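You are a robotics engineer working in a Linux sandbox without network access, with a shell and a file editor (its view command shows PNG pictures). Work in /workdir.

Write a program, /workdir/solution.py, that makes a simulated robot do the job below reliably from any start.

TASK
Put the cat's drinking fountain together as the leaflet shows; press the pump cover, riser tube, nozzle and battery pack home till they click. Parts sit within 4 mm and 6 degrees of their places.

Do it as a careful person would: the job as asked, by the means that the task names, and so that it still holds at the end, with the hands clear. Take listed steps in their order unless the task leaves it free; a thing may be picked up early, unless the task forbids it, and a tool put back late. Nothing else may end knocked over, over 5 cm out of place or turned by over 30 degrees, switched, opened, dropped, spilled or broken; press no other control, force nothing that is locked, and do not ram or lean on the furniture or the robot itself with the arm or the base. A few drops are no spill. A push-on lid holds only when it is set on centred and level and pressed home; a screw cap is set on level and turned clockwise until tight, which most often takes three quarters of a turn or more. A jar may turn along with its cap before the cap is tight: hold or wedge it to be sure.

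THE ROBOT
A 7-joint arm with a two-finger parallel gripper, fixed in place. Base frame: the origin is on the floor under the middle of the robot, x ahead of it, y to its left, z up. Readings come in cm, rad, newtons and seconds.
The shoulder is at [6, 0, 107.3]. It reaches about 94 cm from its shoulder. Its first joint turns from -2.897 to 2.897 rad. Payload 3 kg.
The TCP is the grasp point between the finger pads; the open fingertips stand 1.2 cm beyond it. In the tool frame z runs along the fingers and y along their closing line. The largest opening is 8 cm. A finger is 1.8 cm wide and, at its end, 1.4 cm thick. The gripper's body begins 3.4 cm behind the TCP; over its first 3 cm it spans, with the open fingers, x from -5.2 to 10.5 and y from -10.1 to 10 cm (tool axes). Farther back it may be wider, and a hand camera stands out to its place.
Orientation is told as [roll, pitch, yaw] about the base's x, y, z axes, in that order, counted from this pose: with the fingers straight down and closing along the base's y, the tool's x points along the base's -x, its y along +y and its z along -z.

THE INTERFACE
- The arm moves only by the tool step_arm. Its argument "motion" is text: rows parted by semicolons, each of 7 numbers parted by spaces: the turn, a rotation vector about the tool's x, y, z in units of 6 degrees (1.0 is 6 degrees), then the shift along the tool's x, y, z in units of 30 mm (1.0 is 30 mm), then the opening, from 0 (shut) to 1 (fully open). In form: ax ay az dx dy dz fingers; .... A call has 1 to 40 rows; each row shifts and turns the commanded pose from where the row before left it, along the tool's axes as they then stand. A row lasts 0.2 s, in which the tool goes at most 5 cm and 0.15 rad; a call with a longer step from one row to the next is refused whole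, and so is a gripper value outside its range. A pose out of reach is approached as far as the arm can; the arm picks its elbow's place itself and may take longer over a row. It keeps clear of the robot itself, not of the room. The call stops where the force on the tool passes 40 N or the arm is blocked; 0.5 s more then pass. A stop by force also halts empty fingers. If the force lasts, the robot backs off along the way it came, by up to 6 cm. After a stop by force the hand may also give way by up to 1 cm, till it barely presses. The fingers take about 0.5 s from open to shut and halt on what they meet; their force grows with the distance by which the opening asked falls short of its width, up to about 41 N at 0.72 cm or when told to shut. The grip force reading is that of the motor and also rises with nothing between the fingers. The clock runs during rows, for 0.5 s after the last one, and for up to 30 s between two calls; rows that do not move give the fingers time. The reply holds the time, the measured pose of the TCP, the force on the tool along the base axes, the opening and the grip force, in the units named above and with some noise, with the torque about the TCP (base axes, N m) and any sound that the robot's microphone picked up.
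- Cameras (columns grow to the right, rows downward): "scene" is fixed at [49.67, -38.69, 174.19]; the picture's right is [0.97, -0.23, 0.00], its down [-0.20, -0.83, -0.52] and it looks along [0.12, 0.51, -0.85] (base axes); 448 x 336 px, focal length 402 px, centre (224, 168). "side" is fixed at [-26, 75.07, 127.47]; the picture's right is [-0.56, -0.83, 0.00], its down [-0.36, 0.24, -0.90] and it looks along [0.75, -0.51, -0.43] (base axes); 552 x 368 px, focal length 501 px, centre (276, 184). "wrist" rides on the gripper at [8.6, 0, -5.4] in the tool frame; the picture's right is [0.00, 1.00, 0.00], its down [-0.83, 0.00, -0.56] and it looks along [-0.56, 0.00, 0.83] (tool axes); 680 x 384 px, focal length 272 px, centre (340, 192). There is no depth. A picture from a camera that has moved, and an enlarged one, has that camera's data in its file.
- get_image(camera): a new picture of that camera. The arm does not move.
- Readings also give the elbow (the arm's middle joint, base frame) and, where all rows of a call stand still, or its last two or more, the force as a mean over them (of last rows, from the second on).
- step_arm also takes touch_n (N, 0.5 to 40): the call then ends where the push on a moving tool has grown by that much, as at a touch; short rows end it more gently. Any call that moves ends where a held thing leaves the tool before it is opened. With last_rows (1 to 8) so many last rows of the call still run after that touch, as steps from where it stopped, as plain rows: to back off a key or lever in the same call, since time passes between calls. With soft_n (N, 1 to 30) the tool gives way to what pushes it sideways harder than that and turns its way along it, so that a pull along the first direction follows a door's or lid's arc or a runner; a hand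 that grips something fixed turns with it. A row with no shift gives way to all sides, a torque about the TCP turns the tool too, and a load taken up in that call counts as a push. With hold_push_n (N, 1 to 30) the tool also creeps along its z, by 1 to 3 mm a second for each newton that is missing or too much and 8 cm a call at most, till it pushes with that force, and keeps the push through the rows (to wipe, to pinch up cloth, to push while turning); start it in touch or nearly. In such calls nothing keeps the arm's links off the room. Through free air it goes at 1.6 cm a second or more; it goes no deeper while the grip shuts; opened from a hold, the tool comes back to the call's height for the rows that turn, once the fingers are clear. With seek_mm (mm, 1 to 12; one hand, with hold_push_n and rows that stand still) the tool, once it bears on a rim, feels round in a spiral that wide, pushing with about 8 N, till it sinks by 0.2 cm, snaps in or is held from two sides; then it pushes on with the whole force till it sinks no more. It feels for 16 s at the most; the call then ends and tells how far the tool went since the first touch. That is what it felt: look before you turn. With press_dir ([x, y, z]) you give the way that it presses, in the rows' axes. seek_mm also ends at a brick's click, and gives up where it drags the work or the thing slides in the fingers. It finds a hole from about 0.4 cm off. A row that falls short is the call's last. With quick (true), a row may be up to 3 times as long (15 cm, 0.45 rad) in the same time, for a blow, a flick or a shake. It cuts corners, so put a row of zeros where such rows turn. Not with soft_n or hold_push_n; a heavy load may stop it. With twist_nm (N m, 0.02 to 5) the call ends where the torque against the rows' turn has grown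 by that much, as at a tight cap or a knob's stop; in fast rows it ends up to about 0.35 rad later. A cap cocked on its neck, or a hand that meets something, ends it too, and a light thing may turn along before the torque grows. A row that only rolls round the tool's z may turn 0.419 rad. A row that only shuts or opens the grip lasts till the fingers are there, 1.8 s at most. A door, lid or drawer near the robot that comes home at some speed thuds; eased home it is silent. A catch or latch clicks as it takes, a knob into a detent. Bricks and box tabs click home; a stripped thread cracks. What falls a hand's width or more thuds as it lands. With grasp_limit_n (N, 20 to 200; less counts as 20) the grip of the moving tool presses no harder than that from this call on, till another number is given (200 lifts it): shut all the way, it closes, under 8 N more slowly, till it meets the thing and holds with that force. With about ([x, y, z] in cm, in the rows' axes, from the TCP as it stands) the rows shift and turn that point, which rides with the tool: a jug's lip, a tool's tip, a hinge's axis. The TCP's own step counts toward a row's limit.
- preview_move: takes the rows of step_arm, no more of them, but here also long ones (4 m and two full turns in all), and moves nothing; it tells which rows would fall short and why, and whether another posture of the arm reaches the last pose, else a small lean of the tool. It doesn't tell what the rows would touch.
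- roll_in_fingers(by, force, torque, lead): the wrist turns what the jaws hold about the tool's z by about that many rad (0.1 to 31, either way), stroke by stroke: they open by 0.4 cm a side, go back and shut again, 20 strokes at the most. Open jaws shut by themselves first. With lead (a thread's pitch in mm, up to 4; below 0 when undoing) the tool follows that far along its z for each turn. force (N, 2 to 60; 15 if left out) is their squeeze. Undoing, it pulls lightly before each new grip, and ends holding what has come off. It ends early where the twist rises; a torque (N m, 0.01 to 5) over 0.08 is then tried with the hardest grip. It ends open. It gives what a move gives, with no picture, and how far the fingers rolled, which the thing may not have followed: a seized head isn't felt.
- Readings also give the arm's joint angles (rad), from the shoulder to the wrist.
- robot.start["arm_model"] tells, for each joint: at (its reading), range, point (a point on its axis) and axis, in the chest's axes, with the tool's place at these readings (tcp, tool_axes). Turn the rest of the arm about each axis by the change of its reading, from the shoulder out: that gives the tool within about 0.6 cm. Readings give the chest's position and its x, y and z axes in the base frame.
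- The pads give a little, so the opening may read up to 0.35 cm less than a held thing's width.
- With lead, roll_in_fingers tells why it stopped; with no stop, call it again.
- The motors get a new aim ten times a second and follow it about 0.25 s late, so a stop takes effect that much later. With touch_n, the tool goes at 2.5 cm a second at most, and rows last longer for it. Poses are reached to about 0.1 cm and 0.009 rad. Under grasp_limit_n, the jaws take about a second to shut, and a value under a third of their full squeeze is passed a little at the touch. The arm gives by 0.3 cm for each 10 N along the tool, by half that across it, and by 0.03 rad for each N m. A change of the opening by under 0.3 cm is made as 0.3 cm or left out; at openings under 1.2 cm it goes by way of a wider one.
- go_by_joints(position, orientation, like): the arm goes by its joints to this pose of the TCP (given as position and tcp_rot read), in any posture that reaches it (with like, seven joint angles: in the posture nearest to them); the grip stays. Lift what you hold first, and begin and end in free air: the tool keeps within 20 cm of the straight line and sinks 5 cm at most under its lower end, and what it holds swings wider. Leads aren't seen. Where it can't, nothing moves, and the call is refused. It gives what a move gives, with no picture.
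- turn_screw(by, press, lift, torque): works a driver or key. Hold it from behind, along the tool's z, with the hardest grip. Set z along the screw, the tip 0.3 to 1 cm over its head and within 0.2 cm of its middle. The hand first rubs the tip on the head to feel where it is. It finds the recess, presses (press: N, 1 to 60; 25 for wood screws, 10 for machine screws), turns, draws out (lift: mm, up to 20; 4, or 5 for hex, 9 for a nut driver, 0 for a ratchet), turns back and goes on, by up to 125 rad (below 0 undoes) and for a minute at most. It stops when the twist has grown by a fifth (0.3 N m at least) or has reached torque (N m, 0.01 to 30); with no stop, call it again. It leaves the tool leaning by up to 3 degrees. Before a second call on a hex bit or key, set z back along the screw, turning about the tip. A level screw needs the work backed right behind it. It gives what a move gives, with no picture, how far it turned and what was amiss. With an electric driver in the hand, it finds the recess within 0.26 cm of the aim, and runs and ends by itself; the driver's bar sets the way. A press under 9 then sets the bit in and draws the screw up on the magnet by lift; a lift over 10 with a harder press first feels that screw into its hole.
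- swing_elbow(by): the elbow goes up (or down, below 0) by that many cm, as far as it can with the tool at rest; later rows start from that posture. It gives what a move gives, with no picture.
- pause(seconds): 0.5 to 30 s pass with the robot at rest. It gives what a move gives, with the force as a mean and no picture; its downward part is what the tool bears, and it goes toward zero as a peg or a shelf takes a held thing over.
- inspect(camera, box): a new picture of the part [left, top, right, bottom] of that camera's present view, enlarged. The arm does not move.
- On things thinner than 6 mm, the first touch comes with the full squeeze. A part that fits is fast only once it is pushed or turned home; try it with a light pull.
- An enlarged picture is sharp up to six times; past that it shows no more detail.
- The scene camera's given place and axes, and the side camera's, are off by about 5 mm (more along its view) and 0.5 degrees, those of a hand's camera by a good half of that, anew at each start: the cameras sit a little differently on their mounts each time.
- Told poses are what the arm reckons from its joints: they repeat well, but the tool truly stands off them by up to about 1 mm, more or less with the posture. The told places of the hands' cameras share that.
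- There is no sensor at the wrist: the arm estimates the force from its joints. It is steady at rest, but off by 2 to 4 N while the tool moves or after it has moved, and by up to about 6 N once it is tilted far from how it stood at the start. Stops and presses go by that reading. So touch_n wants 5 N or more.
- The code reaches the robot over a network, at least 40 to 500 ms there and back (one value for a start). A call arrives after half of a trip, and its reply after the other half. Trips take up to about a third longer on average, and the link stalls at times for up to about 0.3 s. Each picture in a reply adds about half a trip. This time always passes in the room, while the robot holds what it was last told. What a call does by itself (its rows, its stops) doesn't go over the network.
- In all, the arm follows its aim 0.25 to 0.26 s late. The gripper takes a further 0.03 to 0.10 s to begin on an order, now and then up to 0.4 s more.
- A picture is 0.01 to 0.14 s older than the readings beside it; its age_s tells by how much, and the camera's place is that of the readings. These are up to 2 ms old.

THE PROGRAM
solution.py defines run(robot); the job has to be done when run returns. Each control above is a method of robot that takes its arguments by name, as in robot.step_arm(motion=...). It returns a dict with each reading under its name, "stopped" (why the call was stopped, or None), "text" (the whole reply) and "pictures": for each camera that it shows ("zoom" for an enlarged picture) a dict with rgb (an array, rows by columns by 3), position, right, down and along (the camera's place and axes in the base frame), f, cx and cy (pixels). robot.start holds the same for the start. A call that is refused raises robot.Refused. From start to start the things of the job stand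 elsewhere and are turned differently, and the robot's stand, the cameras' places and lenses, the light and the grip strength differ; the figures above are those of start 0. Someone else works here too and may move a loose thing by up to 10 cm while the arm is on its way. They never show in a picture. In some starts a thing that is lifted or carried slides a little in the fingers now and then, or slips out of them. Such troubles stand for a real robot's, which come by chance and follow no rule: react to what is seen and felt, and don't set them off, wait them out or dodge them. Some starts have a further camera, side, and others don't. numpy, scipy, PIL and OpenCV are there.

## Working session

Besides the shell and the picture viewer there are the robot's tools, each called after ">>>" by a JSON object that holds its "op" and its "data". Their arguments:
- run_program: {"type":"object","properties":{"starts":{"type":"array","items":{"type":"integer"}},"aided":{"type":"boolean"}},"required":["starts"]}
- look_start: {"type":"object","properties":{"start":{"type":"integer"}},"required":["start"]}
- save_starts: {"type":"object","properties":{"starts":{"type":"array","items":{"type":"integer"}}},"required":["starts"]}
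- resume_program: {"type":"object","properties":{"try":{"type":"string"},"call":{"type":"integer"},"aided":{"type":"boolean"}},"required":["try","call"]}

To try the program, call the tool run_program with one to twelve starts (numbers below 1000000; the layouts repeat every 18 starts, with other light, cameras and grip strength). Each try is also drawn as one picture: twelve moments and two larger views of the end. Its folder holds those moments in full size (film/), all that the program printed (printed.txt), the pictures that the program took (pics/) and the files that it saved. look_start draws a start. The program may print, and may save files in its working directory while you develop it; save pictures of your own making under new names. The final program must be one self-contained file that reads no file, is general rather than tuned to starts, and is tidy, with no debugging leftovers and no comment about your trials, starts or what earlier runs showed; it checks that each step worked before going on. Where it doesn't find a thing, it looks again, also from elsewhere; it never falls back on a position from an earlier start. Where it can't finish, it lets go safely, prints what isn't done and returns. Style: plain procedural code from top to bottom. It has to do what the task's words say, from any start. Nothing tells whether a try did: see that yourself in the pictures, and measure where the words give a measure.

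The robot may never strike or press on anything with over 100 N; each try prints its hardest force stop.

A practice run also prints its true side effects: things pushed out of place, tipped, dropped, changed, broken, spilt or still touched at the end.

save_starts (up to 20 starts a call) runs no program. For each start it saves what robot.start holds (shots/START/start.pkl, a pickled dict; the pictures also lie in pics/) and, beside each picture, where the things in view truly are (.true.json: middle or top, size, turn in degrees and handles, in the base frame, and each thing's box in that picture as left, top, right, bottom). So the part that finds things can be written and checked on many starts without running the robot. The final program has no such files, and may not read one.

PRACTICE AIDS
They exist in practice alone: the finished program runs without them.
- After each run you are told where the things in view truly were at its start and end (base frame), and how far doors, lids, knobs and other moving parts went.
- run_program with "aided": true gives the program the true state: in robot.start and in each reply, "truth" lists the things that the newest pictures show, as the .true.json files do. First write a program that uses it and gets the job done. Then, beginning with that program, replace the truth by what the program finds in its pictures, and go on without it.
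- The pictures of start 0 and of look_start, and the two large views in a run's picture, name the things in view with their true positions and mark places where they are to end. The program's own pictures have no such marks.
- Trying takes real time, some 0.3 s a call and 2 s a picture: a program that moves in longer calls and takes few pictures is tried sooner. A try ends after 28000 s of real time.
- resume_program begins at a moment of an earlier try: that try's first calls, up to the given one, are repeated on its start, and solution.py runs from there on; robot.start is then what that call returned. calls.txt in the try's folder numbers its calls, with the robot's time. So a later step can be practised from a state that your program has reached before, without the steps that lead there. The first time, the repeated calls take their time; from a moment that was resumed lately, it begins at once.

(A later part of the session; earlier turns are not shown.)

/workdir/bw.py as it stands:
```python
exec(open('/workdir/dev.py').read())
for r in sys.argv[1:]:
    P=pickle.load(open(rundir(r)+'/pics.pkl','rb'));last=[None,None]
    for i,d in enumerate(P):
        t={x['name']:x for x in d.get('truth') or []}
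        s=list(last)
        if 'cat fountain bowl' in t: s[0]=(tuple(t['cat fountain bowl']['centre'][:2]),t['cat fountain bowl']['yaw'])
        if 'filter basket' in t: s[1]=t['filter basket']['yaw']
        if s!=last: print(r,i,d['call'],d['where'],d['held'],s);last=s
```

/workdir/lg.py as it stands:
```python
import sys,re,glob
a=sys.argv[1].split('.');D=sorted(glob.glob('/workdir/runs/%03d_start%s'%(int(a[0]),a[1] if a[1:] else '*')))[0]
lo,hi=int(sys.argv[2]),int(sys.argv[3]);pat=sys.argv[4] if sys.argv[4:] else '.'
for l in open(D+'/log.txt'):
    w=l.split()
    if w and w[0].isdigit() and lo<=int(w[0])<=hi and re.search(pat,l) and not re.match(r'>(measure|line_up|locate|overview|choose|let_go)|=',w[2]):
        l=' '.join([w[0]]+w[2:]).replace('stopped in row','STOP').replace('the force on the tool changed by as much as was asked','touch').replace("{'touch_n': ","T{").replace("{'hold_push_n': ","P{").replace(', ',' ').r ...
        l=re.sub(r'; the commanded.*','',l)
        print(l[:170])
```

>>> {"op": "run_program", "data": {"starts": [8,16,1,13,17,21,27,29], "aided": true}}

```text
start 8: the program ran to its end; ended at 718 s after 493 calls; force stops 0; side effects: none; picture: runs/072_start8/film.png
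truly, at the start (base frame, cm): cat fountain bowl middle [72.6, 22.7, 78.2], turned 179.0 degrees; fountain pump middle [61.7, 39.2, 75.3], turned 68.0 degrees; impeller middle [55.0, 33.9, 75.3], turned -166.0 degrees; foam sleeve middle [44.7, 57.7, 75.7], turned -77.0 degrees; filter basket middle [61.1, 63.9, 75.7], turned -74.0 degrees; carbon filter middle [77.7, 4.3, 74.8], turned -19.0 degrees; carbon filter middle [66.2, 8.5, 74.8], turned 121.0 degrees; carbon filter middle [59.9, -7.2, 74.8], turned 77.0 degrees; steel drinking dish middle [84.2, -12.5, 75.1], turned -97.0 degrees; flower spout middle [53.5, 11.4, 74.8], turned 0.0 degrees; pump cover middle [57.0, 23.2, 75.6], turned 151.0 degrees; riser tube middle [77.8, 36.6, 74.9], turned -175.0 degrees; nozzle middle [61.4, -18.6, 74.8], turned -39.0 degrees; battery pack middle [54.1, 2.3, 75.0], turned -71.0 degrees; small drying block middle [52.8, 50.5, 74.8], turned -90.0 degrees
truly, at the end (base frame, cm): cat fountain bowl middle [72.6, 22.7, 78.2], turned 179.0 degrees; fountain pump middle [74.5, 22.6, 76.3], turned 52.0 degrees; impeller middle [74.5, 22.7, 77.1], turned 178.0 degrees; foam sleeve middle [74.4, 22.7, 76.7], turned -121.0 degrees; filter basket middle [74.5, 22.6, 81.1], turned -59.0 degrees; carbon filter middle [78.3, 25.0, 80.6], turned 41.0 degrees; carbon filter middle [74.5, 18.1, 80.5], turned -164.0 degrees; carbon filter middle [70.6, 24.8, 80.5], turned -117.0 degrees; steel drinking dish middle [74.5, 22.5, 82.8], turned -68.0 degrees; flower spout middle [74.5, 22.7, 84.7], turned -30.0 degrees; pump cover middle [74.5, 22.6, 78.4], turned 134.0 degrees; riser tube middle [74.5, 22.6, 82.7], turned -90.0 degrees; nozzle middle [74.5, 22.6, 86.5], turned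 -8.0 degrees; battery pack middle [64.0, 22.8, 78.1], turned -1.0 degrees; fountain leaflet middle [96.6, 31.4, 87.3], turned -86.0 degrees; small drying block middle [52.8, 50.5, 74.8], turned -90.0 degrees
The fountain is put together.
calls 493 pics 99 cpu 51 t 717.9

start 16: the program ran to its end; ended at 677 s after 551 calls; force stops 0; side effects: none; picture: runs/072_start16/film.png
truly, at the start (base frame, cm): cat fountain bowl middle [20.5, 48.2, 78.2], turned 2.0 degrees; fountain pump middle [1.7, 40.3, 75.3], turned 88.0 degrees; impeller middle [2.3, 50.2, 75.3], turned -93.0 degrees; foam sleeve middle [2.3, 57.6, 75.7], turned 85.0 degrees; filter basket middle [-14.5, 53.0, 75.7], turned -35.0 degrees; carbon filter middle [13.2, 64.3, 74.8], turned -50.0 degrees; carbon filter middle [54.2, 39.3, 74.8], turned 121.0 degrees; carbon filter middle [20.5, 34.0, 74.8], turned -72.0 degrees; steel drinking dish middle [55.5, 63.5, 75.1], turned 56.0 degrees; flower spout middle [45.2, 45.8, 74.8], turned 113.0 degrees; pump cover middle [-17.6, 32.8, 75.6], turned 157.0 degrees; riser tube middle [10.0, 32.5, 74.9], turned 92.0 degrees; nozzle middle [28.4, 65.9, 74.8], turned -154.0 degrees; battery pack middle [36.7, 32.9, 75.0], turned 172.0 degrees; small drying block middle [-5.5, 37.8, 74.8], turned 0.0 degrees; fountain leaflet middle [16.3, 80.1, 87.3], turned -3.0 degrees
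truly, at the end (base frame, cm): cat fountain bowl middle [20.5, 48.2, 78.2], turned 2.0 degrees; fountain pump middle [18.7, 48.1, 76.3], turned 88.0 degrees; impeller middle [18.8, 48.1, 77.1], turned -151.0 degrees; foam sleeve middle [18.7, 48.2, 76.7], turned 85.0 degrees; filter basket middle [18.8, 48.1, 81.1], turned -118.0 degrees; carbon filter middle [15.0, 45.8, 80.6], turned 102.0 degrees; carbon filter middle [18.7, 52.7, 80.7], turned 168.0 degrees; carbon filter middle [22.8, 46.0, 80.5], turned -55.0 degrees; steel drinking dish middle [18.8, 48.2, 82.8], turned 88.0 degrees; flower spout middle [18.8, 48.1, 84.7], turned 154.0 degrees; pump cover middle [18.7, 48.1, 78.5], turned 111.0 degrees; riser tube middle [18.7, 48.1, 82.7], turned -30.0 degrees; nozzle middle [18.8, 48.1, 86.5], turned 177.0 degrees; battery pack middle [29.1, 48.5, 78.1], turned -177.0 degrees; fountain leaflet middle [16.3, 80.1, 87.3], turned -3.0 degrees; small drying block middle [-5.5, 37.8, 74.8], turned 0.0 degrees
The sleeve: the fingers missed it.
The fountain is put together.
calls 551 pics 117 cpu 69 t 677.1

start 1: the program ran to its end; ended at 598 s after 495 calls; force stops 0; side effects: none; picture: runs/072_start1/film.png
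truly, at the start (base frame, cm): cat fountain bowl middle [25.4, 61.2, 78.2], turned -92.0 degrees; fountain pump middle [4.1, 63.9, 75.3], turned 159.0 degrees; impeller middle [13.6, 64.2, 75.3], turned 102.0 degrees; foam sleeve middle [13.4, 40.5, 75.7], turned 58.0 degrees; filter basket middle [-10.1, 73.5, 75.7], turned -7.0 degrees; carbon filter middle [46.1, 43.5, 74.8], turned -28.0 degrees; carbon filter middle [64.3, 49.1, 74.8], turned 43.0 degrees; carbon filter middle [41.6, 63.6, 74.8], turned 139.0 degrees; steel drinking dish middle [57.3, 68.3, 75.1], turned 9.0 degrees; flower spout middle [30.5, 42.9, 74.8], turned -140.0 degrees; pump cover middle [-6.8, 52.7, 75.6], turned 87.0 degrees; riser tube middle [8.4, 50.8, 74.9], turned 109.0 degrees; nozzle middle [40.9, 69.9, 74.8], turned -53.0 degrees; battery pack middle [55.1, 45.7, 75.0], turned -45.0 degrees
truly, at the end (base frame, cm): cat fountain bowl middle [25.4, 61.2, 78.2], turned -92.0 degrees; fountain pump middle [25.4, 63.0, 76.3], turned 160.0 degrees; impeller middle [25.4, 63.0, 77.1], turned 1.0 degrees; foam sleeve middle [25.5, 62.9, 76.7], turned 57.0 degrees; filter basket middle [25.4, 62.9, 81.1], turned -92.0 degrees; carbon filter middle [23.2, 66.9, 80.6], turned 44.0 degrees; carbon filter middle [29.8, 62.8, 80.5], turned -125.0 degrees; steel drinking dish middle [25.3, 63.0, 82.8], turned 27.0 degrees; flower spout middle [25.4, 63.0, 84.7], turned -127.0 degrees; pump cover middle [25.4, 63.0, 78.4], turned 56.0 degrees; riser tube middle [25.4, 63.0, 82.7], turned 177.0 degrees; nozzle middle [25.4, 63.0, 86.5], turned -145.0 degrees; battery pack middle [25.1, 52.6, 78.1], turned 88.0 degrees; small drying block middle [-0.5, 47.8, 74.8], turned 0.0 degrees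; fountain leaflet middle [25.7, 91.9, 87.3], turned 3.0 degrees
The fountain is put together.
calls 495 pics 100 cpu 57 t 598.1

start 13: the program ran to its end; ended at 763 s after 552 calls; force stops 0; side effects: none; picture: runs/072_start13/film.png
truly, at the start (base frame, cm): cat fountain bowl middle [43.4, 17.7, 78.2], turned 41.0 degrees; fountain pump middle [54.0, 29.9, 75.3], turned 109.0 degrees; impeller middle [36.9, 33.8, 75.3], turned 157.0 degrees; foam sleeve middle [22.9, 39.6, 75.7], turned 170.0 degrees; filter basket middle [34.1, 51.7, 75.7], turned 14.0 degrees; carbon filter middle [78.5, -10.8, 74.8], turned -19.0 degrees; carbon filter middle [60.5, -7.2, 74.8], turned -117.0 degrees; carbon filter middle [69.1, -9.5, 74.8], turned 27.0 degrees; steel drinking dish middle [88.7, 5.0, 75.1], turned -77.0 degrees; flower spout middle [65.4, 27.5, 74.8], turned 5.0 degrees; pump cover middle [62.3, 39.5, 75.6], turned 130.0 degrees; riser tube middle [51.4, 43.4, 74.9], turned -86.0 degrees; nozzle middle [74.2, 14.1, 74.8], turned 135.0 degrees; battery pack middle [52.6, 5.0, 75.0], turned 33.0 degrees; small drying block middle [29.9, 30.6, 74.8], turned -45.0 degrees
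truly, at the end (base frame, cm): cat fountain bowl middle [43.4, 17.7, 78.2], turned 41.0 degrees; fountain pump middle [42.1, 16.4, 76.3], turned 140.0 degrees; impeller middle [42.0, 16.4, 77.1], turned 107.0 degrees; foam sleeve middle [42.2, 16.5, 76.7], turned 134.0 degrees; filter basket middle [42.1, 16.4, 81.1], turned -78.0 degrees; carbon filter middle [40.7, 12.1, 80.5], turned 69.0 degrees; carbon filter middle [46.5, 17.4, 80.5], turned -105.0 degrees; carbon filter middle [39.0, 19.7, 80.5], turned -161.0 degrees; steel drinking dish middle [42.2, 16.4, 82.8], turned 130.0 degrees; flower spout middle [42.1, 16.4, 84.7], turned 10.0 degrees; pump cover middle [42.1, 16.4, 78.4], turned 130.0 degrees; riser tube middle [42.1, 16.4, 82.7], turned 43.0 degrees; nozzle middle [42.1, 16.4, 86.5], turned 147.0 degrees; battery pack middle [49.9, 23.4, 78.1], turned -139.0 degrees; small drying block middle [29.9, 30.6, 74.8], turned -45.0 degrees; fountain leaflet middle [78.1, 45.4, 87.3], turned -50.0 degrees
The filter: it is no longer where it was.
The fountain is put together.
calls 552 pics 118 cpu 80 t 763.3

start 17: the program ran to its end; ended at 609 s after 488 calls; force stops 0; side effects: none; picture: runs/072_start17/film.png
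truly, at the start (base frame, cm): cat fountain bowl middle [23.1, 46.6, 78.2], turned 65.0 degrees; fountain pump middle [33.1, 64.2, 75.3], turned -9.0 degrees; impeller middle [-0.6, 77.6, 75.3], turned 65.0 degrees; foam sleeve middle [12.8, 75.6, 75.7], turned -39.0 degrees; filter basket middle [-16.2, 68.3, 75.7], turned -130.0 degrees; carbon filter middle [36.8, 72.4, 74.8], turned -41.0 degrees; carbon filter middle [66.2, 43.6, 74.8], turned 154.0 degrees; carbon filter middle [41.1, 43.4, 74.8], turned -103.0 degrees; steel drinking dish middle [51.0, 69.5, 75.1], turned -3.0 degrees; flower spout middle [65.8, 56.7, 74.8], turned -57.0 degrees; pump cover middle [1.7, 65.5, 75.6], turned -117.0 degrees; riser tube middle [-9.6, 52.7, 74.9], turned 45.0 degrees; nozzle middle [56.9, 57.1, 74.8], turned -28.0 degrees; battery pack middle [28.1, 71.4, 75.0], turned -148.0 degrees; small drying block middle [-0.5, 47.8, 74.8], turned 0.0 degrees
truly, at the end (base frame, cm): cat fountain bowl middle [23.1, 46.6, 78.2], turned 65.0 degrees; fountain pump middle [22.4, 45.0, 76.3], turned 10.0 degrees; impeller middle [22.4, 45.0, 77.1], turned 37.0 degrees; foam sleeve middle [22.3, 45.1, 76.7], turned -50.0 degrees; filter basket middle [22.5, 44.9, 81.1], turned -174.0 degrees; carbon filter middle [26.1, 47.5, 80.5], turned 159.0 degrees; carbon filter middle [18.4, 46.7, 80.5], turned -81.0 degrees; steel drinking dish middle [22.4, 45.0, 82.8], turned -29.0 degrees; flower spout middle [22.5, 45.0, 84.7], turned -35.0 degrees; pump cover middle [22.4, 45.0, 78.4], turned -144.0 degrees; riser tube middle [22.4, 45.0, 82.7], turned 5.0 degrees; nozzle middle [22.4, 45.0, 86.5], turned -9.0 degrees; battery pack middle [26.8, 54.4, 78.1], turned -116.0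 degrees; small drying block middle [-0.5, 47.8, 74.8], turned 0.0 degrees; fountain leaflet middle [21.9, 92.7, 87.3], turned -4.0 degrees
The fountain is put together.
calls 488 pics 105 cpu 51 t 609.2

start 21: the program ran to its end; ended at 2803 s after 1549 calls; force stops 3, the hardest at 40 N; side effects: none; picture: runs/072_start21/film.png
truly, at the start (base frame, cm): cat fountain bowl middle [31.6, 54.0, 78.2], turned 2.0 degrees; fountain pump middle [-4.7, 36.8, 75.3], turned 93.0 degrees; impeller middle [12.3, 35.4, 75.3], turned -34.0 degrees; foam sleeve middle [13.7, 46.9, 75.7], turned 86.0 degrees; filter basket middle [-0.9, 61.1, 75.7], turned -178.0 degrees; carbon filter middle [28.8, 69.3, 74.8], turned 75.0 degrees; carbon filter middle [37.7, 36.7, 74.8], turned -70.0 degrees; carbon filter middle [54.9, 39.7, 74.8], turned -51.0 degrees; steel drinking dish middle [62.6, 61.9, 75.1], turned 93.0 degrees; flower spout middle [65.0, 38.5, 74.8], turned -121.0 degrees; pump cover middle [21.3, 37.8, 75.6], turned 46.0 degrees; riser tube middle [-15.4, 43.6, 74.9], turned 44.0 degrees; nozzle middle [45.8, 57.0, 74.8], turned -88.0 degrees; battery pack middle [48.2, 42.6, 75.0], turned 91.0 degrees; small drying block middle [4.5, 42.8, 74.8], turned 0.0 degrees
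truly, at the end (base frame, cm): cat fountain bowl middle [12.2, 58.3, 78.2], turned -96.0 degrees; fountain pump middle [12.3, 60.0, 76.3], turned -31.0 degrees; foam sleeve middle [12.3, 60.0, 76.7], turned -1.0 degrees; filter basket middle [12.4, 60.0, 81.1], turned 24.0 degrees; carbon filter middle [16.8, 59.4, 80.6], turned -172.0 degrees; carbon filter middle [10.5, 64.0, 80.5], turned 39.0 degrees; steel drinking dish middle [12.4, 59.9, 82.8], turned -4.0 degrees; flower spout middle [12.3, 60.0, 84.7], turned -163.0 degrees; pump cover middle [12.3, 60.0, 78.4], turned -63.0 degrees; riser tube middle [12.3, 60.0, 82.7], turned -36.0 degrees; nozzle middle [12.3, 60.0, 86.5], turned 51.0 degrees; battery pack middle [11.2, 49.7, 78.1], turned 84.0 degrees
The battery: it would not go in.
The battery: its seat is not where it was.
The battery: it would not go in.
The battery: its seat is not where it was.
The battery: its seat is not where it was.
The battery: its seat is not where it was.
The battery: it would not go in.
The battery: it does not seem to sit home.
The battery: something is in the way.
While getting clear: something is in the way.
The battery: it is not to be found.
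The battery: it is not to be found.
Not fitted: battery.
calls 1549 pics 336 cpu 219 t 2803.1

start 27: the program ran to its end; ended at 621 s after 511 calls; force stops 0; side effects: none; picture: runs/072_start27/film.png
truly, at the start (base frame, cm): cat fountain bowl middle [58.9, -26.9, 78.2], turned -93.0 degrees; fountain pump middle [32.6, -14.1, 75.3], turned 125.0 degrees; impeller middle [29.2, 0.7, 75.3], turned 50.0 degrees; foam sleeve middle [42.1, 10.2, 75.7], turned 150.0 degrees; filter basket middle [60.1, -2.8, 75.7], turned -159.0 degrees; carbon filter middle [33.2, -38.6, 74.8], turned -101.0 degrees; carbon filter middle [32.0, -28.1, 74.8], turned -143.0 degrees; carbon filter middle [36.4, -58.9, 74.8], turned 70.0 degrees; steel drinking dish middle [61.7, -52.0, 75.1], turned -86.0 degrees; flower spout middle [32.0, -48.9, 74.8], turned -166.0 degrees; pump cover middle [43.9, -14.0, 75.6], turned 93.0 degrees; riser tube middle [40.6, 19.9, 74.9], turned 57.0 degrees; nozzle middle [44.7, -34.8, 74.8], turned -144.0 degrees; battery pack middle [41.5, -45.1, 75.0], turned -9.0 degrees
truly, at the end (base frame, cm): cat fountain bowl middle [58.9, -26.9, 78.2], turned -93.0 degrees; fountain pump middle [59.0, -25.0, 76.3], turned 137.0 degrees; impeller middle [59.0, -25.0, 77.1], turned 23.0 degrees; foam sleeve middle [59.1, -25.1, 76.7], turned 116.0 degrees; filter basket middle [59.0, -24.9, 81.1], turned 147.0 degrees; carbon filter middle [63.6, -25.2, 80.6], turned -44.0 degrees; carbon filter middle [56.7, -28.7, 80.5], turned 139.0 degrees; carbon filter middle [57.1, -20.9, 80.6], turned -113.0 degrees; steel drinking dish middle [59.0, -25.0, 82.8], turned -59.0 degrees; flower spout middle [59.0, -25.0, 84.7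], turned -153.0 degrees; pump cover middle [59.0, -25.0, 78.4], turned 74.0 degrees; riser tube middle [59.0, -25.0, 82.7], turned -33.0 degrees; nozzle middle [59.0, -25.0, 86.5], turned -176.0 degrees; battery pack middle [58.5, -35.5, 78.1], turned 87.0 degrees; fountain leaflet middle [83.0, -29.0, 87.3], turned -89.0 degrees
The fountain is put together.
calls 511 pics 103 cpu 59 t 620.8

start 29: the program ran to its end; ended at 694 s after 564 calls; force stops 0; side effects: none; picture: runs/072_start29/film.png
truly, at the start (base frame, cm): cat fountain bowl middle [18.8, 56.8, 78.2], turned -93.0 degrees; fountain pump middle [-19.0, 42.5, 75.3], turned -164.0 degrees; impeller middle [-22.0, 48.6, 75.3], turned -129.0 degrees; foam sleeve middle [3.1, 59.9, 75.7], turned -168.0 degrees; filter basket middle [-16.6, 63.9, 75.7], turned 43.0 degrees; carbon filter middle [27.9, 77.0, 74.8], turned -112.0 degrees; carbon filter middle [58.1, 48.8, 74.8], turned 13.0 degrees; carbon filter middle [52.8, 38.8, 74.8], turned -157.0 degrees; steel drinking dish middle [45.6, 67.8, 75.1], turned 60.0 degrees; flower spout middle [68.8, 52.7, 74.8], turned -105.0 degrees; pump cover middle [0.8, 40.1, 75.6], turned -127.0 degrees; riser tube middle [-7.3, 42.5, 74.9], turned -152.0 degrees; nozzle middle [45.8, 48.6, 74.8], turned -90.0 degrees; battery pack middle [43.5, 42.1, 75.0], turned 75.0 degrees; small drying block middle [-5.5, 47.8, 74.8], turned 0.0 degrees
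truly, at the end (base frame, cm): cat fountain bowl middle [18.8, 56.8, 78.2], turned -93.0 degrees; fountain pump middle [18.8, 58.7, 76.3], turned 150.0 degrees; impeller middle [18.8, 58.7, 77.1], turned -171.0 degrees; foam sleeve middle [18.9, 58.7, 76.7], turned -72.0 degrees; filter basket middle [18.9, 58.6, 81.1], turned 28.0 degrees; carbon filter middle [16.9, 62.7, 80.5], turned 126.0 degrees; carbon filter middle [16.5, 54.8, 80.5], turned 25.0 degrees; carbon filter middle [23.5, 58.4, 80.5], turned 156.0 degrees; steel drinking dish middle [18.8, 58.7, 82.8], turned 72.0 degrees; flower spout middle [18.8, 58.7, 84.7], turned -78.0 degrees; pump cover middle [18.8, 58.7, 78.4], turned -158.0 degrees; riser tube middle [18.8, 58.7, 82.7], turned -2.0 degrees; nozzle middle [18.8, 58.7, 86.5], turned -78.0 degrees; battery pack middle [18.4, 48.3, 78.1], turned 88.0 degrees; small drying block middle [-5.5, 47.8, 74.8], turned 0.0 degrees
The sleeve: it slipped out of the fingers.
The fountain is put together.
calls 564 pics 117 cpu 71 t 693.7
```

```bash
cd /workdir; python3 bw.py 72.21 | head -30; grep -n ">advance battery" runs/072_start21/log.txt | head -3; python3 lg.py 72.21 440 540 | sed -e 's/ Q .*//' | grep -v preview | cut -c1-230
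```

```text
72.21 0 3 find_bowl/overview None [((31.6, 54.0), 2.0), -178.0]
72.21 52 271 advance/insert/line_up/measure_hold basket [((31.6, 54.0), 2.0), 122.0]
72.21 76 391 advance/check_seated None [((31.3, 54.5), 5.0), 124.0]
72.21 247 1273 check_bowl/overview None [((12.2, 58.3), -96.0), 24.0]
674: 454  648.2 >advance battery
713: 484  699.1 >advance battery
751: 513  747.4 >advance battery
440 step 4 T{6} [29.5 54.57 87.8] [0.002 0.011 1.082] F [-0.5 -0.7 4.0] w 2.09 37.5 STOP 4: touch
441 step 10 P{12} [29.52 54.6 87.53] [0.002 0.007 1.082] F [-0.7 -2.3 13.0] w 2.09 37.4
442 step 10 P{17} [29.54 54.64 87.08] [0.0 0.003 1.082] F [-0.6 -2.3 18.1] w 2.09 37.6 snap
443 step 1 [29.56 54.59 87.09] [0.003 0.004 1.082] F [-1.0 -0.2 8.8] w 2.09 37.0
444 step 1 [29.54 54.57 87.08] [0.002 0.006 1.082] F [-0.2 -0.6 4.8] w 2.09 37.4
445 step 1 [29.51 54.54 87.09] [0.002 0.006 1.082] F [0.0 0.1 3.1] w 2.09 37.6
446 step 1 [29.43 54.47 87.06] [-0.007 0.008 1.082] F [-1.7 -0.5 -0.4] w 3.39 0.0
447 step 3 [29.46 54.45 89.52] [-0.007 0.008 1.082] F [-0.6 -0.7 -0.4] w 3.39 0.0
448 step 2 [29.48 54.4 93.48] [-0.007 0.008 1.082] F [-1.7 -0.9 -0.5] w 3.39 0.1
448 >check_seated nozzle
449 step 1 [29.47 54.45 93.52] [-0.007 0.008 1.082] F [-0.4 0.8 0.7] w 7.97 0.0
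450 fit#87 nozzle q0.85 d [-0.05 0.04 0.06] [-0.3 0 0 ] ERR [-0.12 -0.03 0.05] tilt 0.3/1
450 fit#87 nozzle q0.78 d [0.02 0.03 0 ] [0 0 -0.] ERR [-0.11 0.0 -0.02] tilt 0.0/1
450 >confirm battery
452 step 6 [49.05 43.83 94.1] [0.003 0.45 0.794] F [-1.3 -0.5 0.4] w 7.97 0.0
454 fit#89 battery q0.81 d [-0.08 0.01 0 ] [0 0 -0.2] ERR [-0.17 0.12 0.02] tilt 90.0/90
454 >advance battery
454 grip True None
455 grip False ([48.03 42.71 75.62 -0.0 -0.0 0.0 -0.77] (np.float64(7.88) np.float64(6.18)))
455 >pick battery
456 step 7 [48.11 42.68 80.69] [-0.004 0.004 0.028] F [-1.5 0.9 0.3] w 7.97 0.1
457 fit#90 battery q0.79 d [-0.02 0.01 0 ] [ 0 0 -0.] ERR [-0.19 0.13 0.02] tilt 90.0/90
458 step 1 [48.09 42.68 78.62] [-0.004 0.005 0.026] F [-0.5 -2.4 0.5] w 7.97 0.1
459 step 6 T{7} [48.0 42.68 75.66] [0.002 -0.002 0.026] F [-1.7 -0.5 0.4] w 7.97 0.0
460 step 1 {'grasp_limit_n': 20} [47.99 42.69 75.67] [0.002 -0.002 0.028] F [-1.7 -0.8 0.3] w 6.17 20.4
461 step 1 {'grasp_limit_n': 200} [47.99 42.69 75.67] [0.002 -0.002 0.028] F [-1.6 -0.5 0.2] w 6.15 38.1
462 step 3 [47.96 42.69 78.15] [0.002 -0.002 0.028] F [-1.1 -1.4 -1.9] w 6.15 38.4
463 step 2 [47.97 42.72 82.2] [0.002 -0.002 0.028] F [-0.2 0.4 0.2] w 6.15 38.3
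464 fit#91 battery q0.86 d [-0.02 0 0.02] [-0.1 0.9 -0.2] ERR [-0.16 0.09 0.07] tilt 89.9/90
464 >put_down
466 step 3 [47.96 42.68 90.99] [0.0 0.0 0.028] F [0.6 -0.8 -2.5] w 6.15 37.8
467 step 16 [12.98 66.61 90.93] [-0.002 -0.018 1.985] F [0.2 -0.5 -0.7] w 6.15 38.2
468 step 25 T{8} [12.99 66.63 78.74] [-0.002 -0.017 1.991] F [-0.9 -0.5 -1.2] w 6.15 37.9
469 fit#92 battery q0.83 d [-0.02 0 0.02] [-0.1 -0.1 -0.1] ERR [-0.18 -0.0 0.07] tilt 89.9/90
470 step 4 T{6} [12.97 66.62 76.7] [-0.002 -0.017 1.991] F [-1.2 -0.8 -0.3] w 6.15 37.9
471 step 9 T{6} [12.98 66.63 75.72] [0.0 -0.017 1.991] F [-0.7 -1.4 1.5] w 6.15 37.9 STOP 9: touch
472 step 2 T{6} [12.98 66.62 75.72] [0.001 -0.016 1.984] F [-0.2 -0.8 5.0] w 6.15 38.1
473 step 1 [12.98 66.61 75.71] [0.0 -0.016 1.983] F [-1.6 -0.9 1.1] w 7.45 0.0
474 step 3 [12.91 66.49 77.84] [0.0 -0.016 1.984] F [-1.1 -0.7 -0.7] w 7.45 0.1
475 step 2 [12.9 66.46 81.92] [0.0 -0.015 1.982] F [-1.2 -0.5 0.8] w 7.45 0.2
475 >examine battery
477 step 16 [8.41 66.75 89.01] [0.005 -0.003 -0.035] F [-0.5 -1.0 -0.4] w 7.99 0.1
480 step 12 [12.39 62.16 89.09] [-0.002 0.002 1.468] F [-0.3 0.3 1.1] w 7.99 0.0
483 step 14 [17.45 66.72 89.01] [0.003 0.004 -3.114] F [-1.5 -1.3 0.1] w 7.99 0.0
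484 >pose_in battery
484 fit#95 battery q0.66 d [-2.85 -1.19 3.01] [-19. 88.2 18. ] ERR [-0.11 0.08 -0.03] tilt 89.8/90
484 >advance battery
484 grip True None
485 grip False ([12.88 66.68 75.66 0.0 -0.0 0.0 0.52] (np.float64(7.88) np.float64(6.18)))
485 >pick battery
486 step 10 [12.8 66.78 81.27] [-0.001 -0.003 1.977] F [0.1 0.5 -1.4] w 7.99 0.1
487 step 1 [12.83 66.74 80.69] [0.0 -0.001 1.981] F [-2.2 -1.7 1.9] w 7.99 0.1
488 fit#96 battery q0.66 d [ 0.05 -0.04 0 ] [0 0 -0.2] ERR [-0.06 0.03 0.06] tilt 89.8/90
489 step 1 [12.86 66.61 78.63] [0.0 -0.001 1.981] F [-0.8 1.0 0.0] w 7.99 0.0
490 step 6 T{7} [12.87 66.6 75.68] [0.0 -0.003 1.981] F [-0.4 -0.9 -0.5] w 7.99 0.2
491 step 1 {'grasp_limit_n': 20} [12.86 66.59 75.68] [0.0 -0.003 1.981] F [-0.5 -1.2 -0.5] w 6.17 19.4
492 step 1 {'grasp_limit_n': 200} [12.89 66.63 75.68] [0.0 -0.003 1.981] F [-0.9 -1.1 -0.2] w 6.15 38.4
493 step 3 [12.87 66.62 78.13] [0.0 -0.001 1.981] F [-0.9 0.3 -0.9] w 6.15 38.0
494 step 2 [12.9 66.6 82.1] [0.0 -0.001 1.981] F [-1.8 -0.4 -1.5] w 6.15 38.2
495 fit#97 battery q0.77 d [-0.02 0 0.02] [-0.2 0.2 -0.1] ERR [-0.14 -0.02 0.06] tilt 90.0/90
495 >put_down
497 step 12 [5.9 67.0 78.64] [0.0 -0.021 0.524] F [-0.8 0.3 -1.0] w 6.15 38.0
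498 step 1 T{8} [5.89 66.99 78.73] [0.0 -0.021 0.525] F [-0.1 -1.3 -1.9] w 6.15 37.6
499 fit#98 battery q0.81 d [ 0 0 0.] [0 0 0.] ERR [-0.19 -0.06 0.1] tilt 89.9/90
500 step 4 T{6} [5.94 67.03 76.63] [0.0 -0.021 0.525] F [-1.2 -1.4 -0.6] w 6.15 38.2
501 step 9 T{6} [5.89 67.09 75.68] [0.001 -0.018 0.525] F [-0.7 -0.4 2.8] w 6.15 38.7
502 step 1 [5.94 67.07 75.38] [0.001 -0.018 0.525] F [-1.0 -1.0 -0.5] w 7.45 0.0
503 step 3 [5.96 67.04 77.96] [0.001 -0.018 0.527] F [0.6 -0.2 0.1] w 7.45 0.0
504 step 2 [5.93 67.03 81.91] [0.001 -0.018 0.525] F [-0.6 -1.0 -0.4] w 7.45 0.2
504 >examine battery
506 step 4 [1.47 66.67 89.04] [-0.002 -0.003 0.07] F [-0.2 -0.9 -0.3] w 7.99 0.0
509 step 12 [5.96 62.55 89.03] [0.002 0.002 1.576] F [-1.6 -0.5 0.1] w 7.99 0.1
512 step 14 [10.36 67.57 89.08] [0.005 0.0 -3.016] F [-0.9 -1.2 -1.2] w 7.99 0.0
513 >pose_in battery
513 fit#101 battery q0.74 d [-1.59 2.78 3.04] [ 46.4 81. -46.5] ERR [-0.21 -0.0 -0.02] tilt 90.0/90
513 >advance battery
514 grip True ([7.04 65.13 75.62 0.13 -0.21 0.0 0.55] (np.float64(5.7) 4.0))
514 >pick battery
515 step 10 [6.98 65.06 81.39] [-0.002 -0.251 2.1] F [-1.4 -0.8 -0.2] w 5.7 0.1
516 step 1 [6.94 65.11 80.62] [-0.001 -0.251 2.103] F [-0.3 -1.2 -1.6] w 5.7 0.1
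517 fit#102 battery q0.75 d [0.04 0.02 0 ] [0 0 0.1] ERR [-0.17 0.02 0.03] tilt 90.0/90
518 step 1 [7.01 65.18 78.67] [-0.001 -0.251 2.101] F [-0.6 -2.2 -0.9] w 5.7 0.0
519 step 7 T{7} [7.06 65.16 75.63] [-0.001 -0.251 2.103] F [-1.2 -0.9 1.5] w 5.7 0.1
520 step 1 {'grasp_limit_n': 20} [7.04 65.14 75.63] [-0.001 -0.251 2.103] F [-1.3 -1.0 1.4] w 3.99 19.6
521 step 1 {'grasp_limit_n': 200} [7.05 65.15 75.62] [-0.001 -0.253 2.103] F [-1.1 -0.8 1.5] w 3.98 37.6
522 step 3 [6.99 65.16 78.14] [-0.001 -0.251 2.103] F [-1.4 -0.1 -1.3] w 3.98 38.3
523 step 2 [7.05 65.12 82.11] [-0.001 -0.25 2.103] F [-3.0 -0.9 -1.0] w 3.98 38.6
524 fit#103 battery q0.79 d [ 0.05 -0.06 0.02] [0 0 0.8] ERR [-0.11 0.01 0.05] tilt 89.9/90
524 >put_down
526 step 13 [-6.78 41.84 82.39] [0.059 1.318 1.924] F [0.2 2.4 -1.1] w 3.98 38.3
527 step 1 T{8} [-6.79 41.81 82.37] [0.064 1.316 1.927] F [0.4 2.1 -1.3] w 3.98 38.1
528 fit#104 battery q0.91 d [ 0 -0.02 0 ] [0.1 0 0.2] ERR [-0.12 0.03 0.04] tilt 0.1/0
529 step 5 T{6} [-6.73 41.74 80.39] [0.064 1.316 1.927] F [0.8 1.5 -1.4] w 3.98 38.2
530 step 9 T{6} [-6.78 41.77 79.38] [0.066 1.318 1.93] F [1.1 0.1 0.1] w 3.98 38.9 STOP 9: touch
531 step 3 T{6} [-6.78 41.78 79.38] [0.066 1.316 1.93] F [0.8 0.4 -0.1] w 3.98 38.3 STOP 3: touch
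532 step 1 [-6.78 41.77 79.37] [0.066 1.316 1.93] F [0.9 0.1 -0.5] w 5.26 0.1
533 step 3 [-6.75 41.77 81.89] [0.066 1.316 1.93] F [0.4 1.3 -2.2] w 5.26 0.1
534 step 2 [-6.74 41.71 85.88] [0.068 1.316 1.93] F [-0.6 1.2 -1.8] w 5.26 0.2
534 >confirm battery
536 step 7 [-6.94 42.45 96.16] [0.004 0.452 1.864] F [-0.3 0.2 -0.7] w 7.97 0.1
538 fit#106 battery q0.73 d [-0.14 0.06 0 ] [ 0 0 0.1] ERR [-0.15 -0.01 0.02] tilt 0.0/0
538 >advance battery
539 grip True ([-6.65 41.19 79.82 -0.0 -0.0 0.0 -0.01] (5.5 4.0))
539 >pick battery
540 step 4 [-6.63 41.24 84.88] [0.002 -0.002 1.857] F [-0.4 -0.5 -0.2] w 5.47 0.0
```

```bash
cd /workdir && python3 lg.py 72.21 541 625 | sed -e 's/ Q .*//' | grep -v preview | cut -c1-200; echo; python3 lg.py 72.21 372 392 | sed -e 's/ Q .*//' | cut -c1-330
```

```text
541 fit#107 battery q0.71 d [ 0 0.02 0 ] [ 0 0 0.3] ERR [-0.15 0.02 0.02] tilt 0.0/0
542 step 1 [-6.6 41.27 82.84] [0.004 0.0 1.866] F [0.1 0.1 0.8] w 5.47 0.1
543 step 6 T{7} [-6.65 41.26 79.81] [0.002 0.002 1.866] F [-2.3 -0.1 -0.6] w 5.47 0.0
544 step 1 {'grasp_limit_n': 20} [-6.65 41.27 79.84] [0.002 0.002 1.866] F [-2.1 -0.2 0.0] w 3.98 18.7
545 step 1 {'grasp_limit_n': 200} [-6.65 41.27 79.84] [0.002 0.002 1.866] F [-2.2 0.1 -0.6] w 3.95 38.3
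546 step 3 [-6.66 41.25 82.35] [0.002 0.002 1.866] F [0.2 -1.2 -1.5] w 3.95 38.1
546 >insert battery
548 step 4 [-6.66 41.17 95.22] [0.002 0.002 1.866] F [-1.1 -0.9 -1.4] w 3.95 38.3
549 step 13 [40.07 54.25 95.31] [-0.004 0.003 -3.117] F [-1.9 -0.9 -0.8] w 3.95 38.2
550 step 1 [40.0 54.28 95.09] [-0.004 0.001 -3.112] F [-1.1 0.0 -1.5] w 3.95 38.1
551 step 21 T{8} [40.11 54.28 84.84] [-0.004 0.002 -3.108] F [-1.2 -1.9 -1.2] w 3.95 37.9
552 fit#108 battery q0.60 d [ 0.07 -0.02 0.07] [0.3 1.3 0.2] ERR [-0.21 0.1 0.0] tilt 1.3/0
552 fit#108 holder q0.29 d [-0.3 0.29 0 ] [0 0 3.3]
553 step 1 [40.08 54.32 84.24] [0.007 -0.019 -3.108] F [-0.6 -0.7 -1.2] w 3.95 38.0
554 fit#109 battery q0.65 d [-0.07 -0.02 0.01] [ 0.3 -0.5 -0.4] ERR [-0.25 0.11 0.05] tilt 0.5/1
554 fit#109 holder q0.31 d [-0.32 0.4 0 ] [0 0 2.8]
555 step 1 [40.16 54.23 84.19] [0.012 -0.014 -3.117] F [-1.7 -1.0 -0.5] w 3.95 38.2
556 step 1 [40.12 54.36 84.4] [0.007 -0.007 -3.117] F [-1.7 -0.1 -0.4] w 3.95 38.5
557 fit#110 battery q0.69 d [ 0.06 -0.01 0.05] [0.1 1. 1.2] ERR [-0.28 0.1 -0.0] tilt 1.3/1
557 fit#110 holder q0.32 d [-0.32 0.41 0 ] [0 0 2.6]
558 step 1 [40.2 54.37 84.33] [0.014 -0.026 -3.1] F [-1.0 -0.4 -1.5] w 3.95 38.8
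558 >bring_home battery
559 step 17 T{6} [40.18 54.41 83.46] [0.014 -0.026 -3.1] F [-1.4 -1.0 1.4] w 3.95 38.0 STOP 7: touch
560 step 13 T{6} [40.16 54.42 83.46] [0.014 -0.026 -3.1] F [-0.5 0.0 1.2] w 3.95 38.3 STOP 3: touch
561 step 10 P{10 'seek_mm': 3} [40.52 54.05 83.47] [0.004 -0.023 -3.107] F [1.9 -1.5 6.1] w 3.95 38.4 time: 839.4|position: [40.52 54.05 83.47]|tcp_rot: [0.004 -0.023 -3.
562 step 1 [40.39 54.0 83.46] [0.003 -0.024 -3.098] F [1.2 0.2 2.6] w 3.95 38.2
563 step 1 [40.31 53.93 84.01] [0.012 -0.03 -3.098] F [-1.0 -0.3 0.4] w 3.95 37.4
564 step 1 [40.47 53.96 84.47] [0.003 -0.023 -3.098] F [-2.0 0.5 -2.2] w 3.95 38.3
565 fit#111 battery q0.71 d [-0.05 0.02 -0.04] [-0.2 -0.6 0.3] ERR [-0.23 0.14 -0.0] tilt 0.3/2
565 fit#111 holder q0.33 d [-0.31 0.41 0 ] [0 0 3.2]
566 step 1 [40.19 54.34 84.41] [0.005 -0.023 -3.089] F [0.0 -1.0 -1.0] w 3.95 38.3
567 fit#112 battery q0.67 d [0.01 0 0.01] [0 0.2 0 ] ERR [-0.2 0.11 -0.06] tilt 0.2/2
567 fit#112 holder q0.33 d [-0.31 0.31 0 ] [0 0 3.1]
568 step 1 [40.19 54.33 84.42] [0.005 -0.023 -3.089] F [0.0 -1.0 -1.0] w 3.95 37.9
568 >bring_home battery
569 step 17 T{6} [40.21 54.43 83.45] [0.005 -0.023 -3.089] F [-1.4 -1.4 0.7] w 3.95 38.0 STOP 7: touch
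570 step 13 T{6} [40.17 54.41 83.45] [0.005 -0.021 -3.089] F [-1.6 -2.3 0.0] w 3.95 38.2 STOP 3: touch
571 step 10 P{10 'seek_mm': 3} [39.92 54.17 83.37] [0.011 -0.017 -3.1] F [3.1 -0.9 7.5] w 3.95 37.9 time: 866.8|position: [39.92 54.17 83.37]|tcp_rot: [0.011 -0.017 -3.1]
572 step 1 [39.71 54.22 83.41] [0.009 -0.019 -3.089] F [0.7 -1.0 3.0] w 3.95 37.9
573 step 1 [39.68 54.12 84.1] [0.007 -0.023 -3.089] F [-1.7 -2.1 -1.4] w 3.95 38.1
574 step 1 [39.79 54.29 84.41] [0.005 -0.023 -3.091] F [-1.1 -0.4 -2.2] w 3.95 37.6
575 fit#113 battery q0.69 d [ 0.06 0.01 -0.04] [-0.1 0.5 0.2] ERR [-0.22 0.08 -0.01] tilt 0.6/1
575 fit#113 holder q0.28 d [-0.31 0.4 0 ] [0 0 2.8]
576 step 1 [40.35 54.48 84.39] [0.007 -0.035 -3.091] F [-0.4 -0.3 -0.9] w 3.95 38.3
577 fit#114 battery q0.68 d [-0.01 0 0.01] [ 0 0.1 -0.2] ERR [-0.27 0.08 -0.09] tilt 0.1/2
577 fit#114 holder q0.33 d [-0.31 0.38 0 ] [0 0 2.8]
578 step 1 [40.34 54.42 84.38] [0.007 -0.035 -3.091] F [-0.6 -1.7 -0.7] w 3.95 37.8
579 fit#115 battery q0.69 d [ 0 0 -0.] [0 0 0.] ERR [-0.27 0.08 -0.09] tilt 0.1/2
579 fit#115 holder q0.36 d [-0.31 0.39 0 ] [0 0 2.8]
580 step 1 [40.34 54.42 84.36] [0.007 -0.035 -3.091] F [-0.6 -1.7 -0.8] w 3.95 37.8
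580 >bring_home battery
581 step 17 T{6} [40.44 54.4 83.46] [0.007 -0.035 -3.091] F [-1.7 -0.8 1.3] w 3.95 38.2 STOP 7: touch
582 step 13 T{6} [40.44 54.4 83.46] [0.007 -0.035 -3.091] F [-0.9 -0.7 1.5] w 3.95 38.2 STOP 4: touch
583 step 10 P{10 'seek_mm': 3} [40.24 53.97 83.38] [0.003 -0.027 -3.035] F [0.5 2.8 7.2] w 3.95 38.5 time: 896.0|position: [40.24 53.97 83.38]|tcp_rot: [0.003 -0.027 -3.0
584 step 1 [40.15 53.86 83.39] [0.007 -0.028 -3.053] F [1.0 1.1 2.6] w 3.95 38.3
585 step 1 [40.08 53.76 84.04] [0.01 -0.031 -3.052] F [0.2 -0.4 -1.3] w 3.95 38.5
586 step 1 [40.12 53.86 84.33] [0.009 -0.031 -3.052] F [-0.9 -0.9 -2.1] w 3.95 38.7
587 fit#116 battery q0.68 d [ 0.03 0.02 -0.03] [-0.1 0.3 0.6] ERR [-0.22 0.1 0.01] tilt 0.5/2
587 fit#116 holder q0.29 d [-0.31 0.39 0 ] [0 0 2.8]
588 step 1 [40.08 54.42 84.3] [0.002 -0.037 -3.079] F [-1.3 0.0 -0.6] w 3.95 38.3
589 fit#117 battery q0.68 d [0.02 0 0 ] [-0.1 0.2 -0.5] ERR [-0.22 0.1 -0.01] tilt 0.3/2
589 fit#117 holder q0.29 d [-0.32 0.36 0 ] [0 0 2.7]
590 step 1 [40.08 54.41 84.28] [0.009 -0.043 -3.088] F [0.0 -0.2 -0.8] w 3.95 38.0
590 >bring_home battery
591 step 17 T{6} [40.07 54.45 83.38] [0.009 -0.043 -3.088] F [-1.0 -1.5 1.3] w 3.95 38.5 STOP 7: touch
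592 step 13 T{6} [40.07 54.45 83.38] [0.009 -0.043 -3.088] F [-0.3 -2.0 0.8] w 3.95 38.2 STOP 3: touch
593 step 10 P{10 'seek_mm': 3} [39.76 54.52 83.36] [0.007 -0.039 -3.113] F [-0.6 -3.3 9.5] w 3.95 37.8 time: 923.6|position: [39.76 54.52 83.36]|tcp_rot: [0.007 -0.039 -3
594 step 1 [39.7 54.52 83.36] [0.005 -0.04 -3.091] F [0.1 -1.6 2.8] w 3.95 38.4
595 step 1 [39.58 54.52 84.01] [0.004 -0.045 -3.093] F [-2.3 0.1 -3.1] w 3.95 38.4
596 step 1 [39.75 54.58 84.37] [0.002 -0.045 -3.091] F [-1.0 0.1 -1.1] w 3.95 38.0
597 fit#118 battery q0.68 d [ 0.01 0.01 -0.02] [-0.1 0.2 0 ] ERR [-0.29 0.07 -0.04] tilt 0.1/2
597 fit#118 holder q0.30 d [-0.09 0.35 0 ] [0 0 0.9]
598 step 1 [40.32 54.52 84.33] [0.003 -0.046 -3.088] F [-1.4 0.1 -1.3] w 3.95 38.2
599 fit#119 battery q0.70 d [-0.01 0 -0.01] [-0.1 -0.1 -0.1] ERR [-0.2 0.1 0.02] tilt 0.2/2
599 fit#119 holder q0.32 d [-0.33 0.36 0 ] [0 0 2.7]
600 step 1 [40.32 54.52 84.3] [0.003 -0.046 -3.084] F [-0.6 -0.8 -0.5] w 3.95 38.2
600 >bring_home battery
601 step 17 T{6} [40.34 54.51 83.43] [0.003 -0.046 -3.084] F [-1.2 -1.4 1.8] w 3.95 37.6 STOP 8: touch
602 step 13 T{6} [40.32 54.49 83.41] [-0.002 -0.042 -3.084] F [-1.4 -0.6 1.7] w 3.95 37.9 STOP 4: touch
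603 step 10 P{10 'seek_mm': 3} [40.31 54.14 83.34] [0.002 -0.033 -3.075] F [2.0 -1.4 6.9] w 3.95 38.4 time: 951.5|position: [40.31 54.14 83.34]|tcp_rot: [0.002 -0.033 -3.
604 step 1 [40.21 54.18 83.35] [0.003 -0.037 -3.065] F [0.9 -2.3 4.6] w 3.95 38.1
605 step 1 [40.15 54.13 83.36] [0.002 -0.038 -3.065] F [0.1 -1.7 1.4] w 3.95 38.1
606 step 1 [40.1 54.17 84.1] [0.002 -0.042 -3.065] F [0.2 -0.3 -1.3] w 3.95 38.8
607 step 1 [40.23 54.09 84.32] [0.002 -0.042 -3.067] F [-0.7 -0.4 -0.5] w 3.95 38.3
608 fit#120 battery q0.69 d [-0.15 0.01 -0.04] [-0.1 -1.6 -1. ] ERR [-0.26 0.07 -0.05] tilt 1.5/3
608 fit#120 holder q0.32 d [-0.1 0.33 0 ] [0 0 2.1]
609 step 1 [40.21 54.19 84.27] [-0.003 -0.016 -3.107] F [-0.6 -1.0 -1.2] w 3.95 38.7
610 fit#121 battery q0.69 d [ 0.06 -0.02 0.01] [0.2 0.6 0.6] ERR [-0.2 0.14 0.01] tilt 0.7/1
610 fit#121 holder q0.32 d [-0.29 0.28 0 ] [0 0 3.1]
611 step 1 [40.17 54.21 84.2] [0.003 -0.023 -3.096] F [-0.8 -1.0 -0.7] w 3.95 37.5
611 >bring_home battery
612 step 17 T{6} [40.13 54.24 83.32] [0.001 -0.021 -3.096] F [-1.7 -2.7 1.6] w 3.95 38.1 STOP 8: touch
613 step 13 T{6} [40.13 54.24 83.32] [0.003 -0.021 -3.096] F [-1.0 -2.3 1.8] w 3.95 37.7 STOP 3: touch
614 step 10 P{10 'seek_mm': 3} [40.19 54.0 83.33] [-0.005 -0.019 -3.112] F [-1.5 1.1 7.9] w 3.95 37.8 time: 980.2|position: [40.19 54.0 83.33]|tcp_rot: [-0.005 -0.019 -3.
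615 step 1 [40.24 53.89 83.3] [0.002 -0.026 -3.095] F [0.0 0.6 4.1] w 3.95 38.3
616 step 1 [40.21 53.85 83.3] [0.0 -0.023 -3.096] F [0.3 0.4 3.7] w 3.95 38.1
617 step 1 [40.11 53.84 84.19] [0.002 -0.024 -3.096] F [-0.6 -1.5 -0.4] w 3.95 38.1
618 fit#122 battery q0.69 d [ 0 0 -0.01] [0 0.2 0.5] ERR [-0.29 0.12 -0.05] tilt 0.2/2
618 fit#122 holder q0.32 d [-0.32 0.39 0 ] [0 0 2.9]
619 step 1 [40.09 54.49 84.14] [0.008 -0.032 -3.087] F [-0.7 -0.5 -0.1] w 3.95 38.2
620 fit#123 battery q0.68 d [ 0.01 0 0 ] [0 0.1 -0.3] ERR [-0.21 0.12 -0.01] tilt 0.4/2
620 fit#123 holder q0.32 d [-0.31 0.36 0 ] [0 0 2.7]
621 step 1 [40.08 54.48 84.14] [0.008 -0.032 -3.087] F [-0.6 -0.3 0.1] w 3.95 37.8
622 fit#124 battery q0.69 d [0 0 0.01] [0 0.1 0.1] ERR [-0.21 0.12 -0.01] tilt 0.3/2
622 fit#124 holder q0.33 d [-0.31 0.36 0 ] [0 0 2.7]
623 step 1 [40.09 54.47 84.23] [0.002 -0.038 -3.086] F [-1.2 0.3 -0.6] w 3.95 38.4
623 >bring_home battery
624 step 17 T{6} [40.25 54.51 83.32] [0.001 -0.037 -3.087] F [0.6 -1.1 -0.2] w 3.95 37.9 STOP 7: touch
625 step 13 T{6} [40.21 54.49 83.31] [0.004 -0.033 -3.087] F [-0.5 -0.9 0.0] w 3.95 38.0 STOP 4: touch

372 fit#74 dish q0.70 d [ 0.04 0 0 ] [0 0 0.] ERR [-0.19 0.03 0.02] tilt 0.0/0
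373 step 1 [62.39 61.86 79.27] [-0.002 -0.45 0.789] F [-0.3 -0.1 -0.4] w 4.49 0.0
374 step 6 T{7} [62.33 61.91 76.26] [0.0 -0.449 0.78] F [-0.2 -1.6 0.9] w 4.49 0.1
375 step 1 {'grasp_limit_n': 20} [62.34 61.89 76.25] [0.0 -0.449 0.78] F [0.1 -1.3 0.4] w 2.93 19.9
376 step 1 {'grasp_limit_n': 200} [62.34 61.89 76.25] [0.0 -0.449 0.78] F [-0.1 -0.5 1.0] w 2.9 38.0
377 step 3 [62.31 61.88 78.72] [0.0 -0.449 0.78] F [0.9 0.6 -1.8] w 2.9 38.2
377 >insert dish
379 step 3 [62.3 61.89 90.65] [0.0 -0.449 0.78] F [-0.1 -1.0 -1.9] w 2.9 38.3
380 step 9 [29.37 54.06 90.66] [-0.005 -0.448 0.808] F [-0.6 -0.4 -2.5] w 2.9 38.3
381 step 2 T{8} [29.48 54.1 90.15] [-0.004 -0.448 0.808] F [0.5 0.0 -1.5] w 2.9 38.4
382 fit#75 dish q0.65 d [0.04 0 0.06] [-0.1 0 0 ] ERR [-0.1 0.04 0.0] tilt 0.1/0
383 step 1 [29.44 54.1 89.5] [-0.005 -0.449 0.81] F [-1.6 0.2 -2.5] w 2.9 38.3
383 >bring_home dish
384 step 28 T{6} [29.6 54.24 85.03] [-0.004 -0.449 0.808] F [-0.5 -1.2 0.5] w 2.9 38.2 STOP 25: touch
385 step 5 T{6} [29.56 54.21 85.03] [-0.005 -0.449 0.808] F [0.8 -0.4 -0.3] w 2.9 38.5 STOP 4: touch
386 step 10 P{10 'seek_mm': 3} [29.46 54.11 83.93] [-0.002 -0.455 0.817] F [-1.2 -1.2 1.1] w 2.88 37.4 STOP 10: it sank and bears again or is held from two sides
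387 step 1 [29.46 54.11 83.93] [0.003 -0.459 0.815] F [0.3 -0.8 0.7] w 3.88 0.1 STOP 1: the force on the tool passed its limit at 40 N (the readings are from after the st
388 step 3 [29.46 54.09 86.4] [0.003 -0.459 0.817] F [0.6 -0.5 -1.0] w 4.19 0.1
389 step 2 [29.42 54.11 90.47] [0.002 -0.459 0.817] F [0.6 -1.3 -1.0] w 4.19 0.0
389 >check_seated dish
390 step 1 [29.41 54.12 90.43] [0.003 -0.459 0.817] F [2.0 -1.7 -1.0] w 7.98 0.1
391 fit#76 dish q0.63 d [-0.05 0.16 -0.03] [ 0 0.2 0 ] ERR [-0.21 0.06 0.02] tilt 0.2/0
391 fit#76 dish q0.57 d [0 0.01 0 ] [0 0 0.] ERR [-0.21 0.07 0.04] tilt 0.0/0
391 >confirm flower
```

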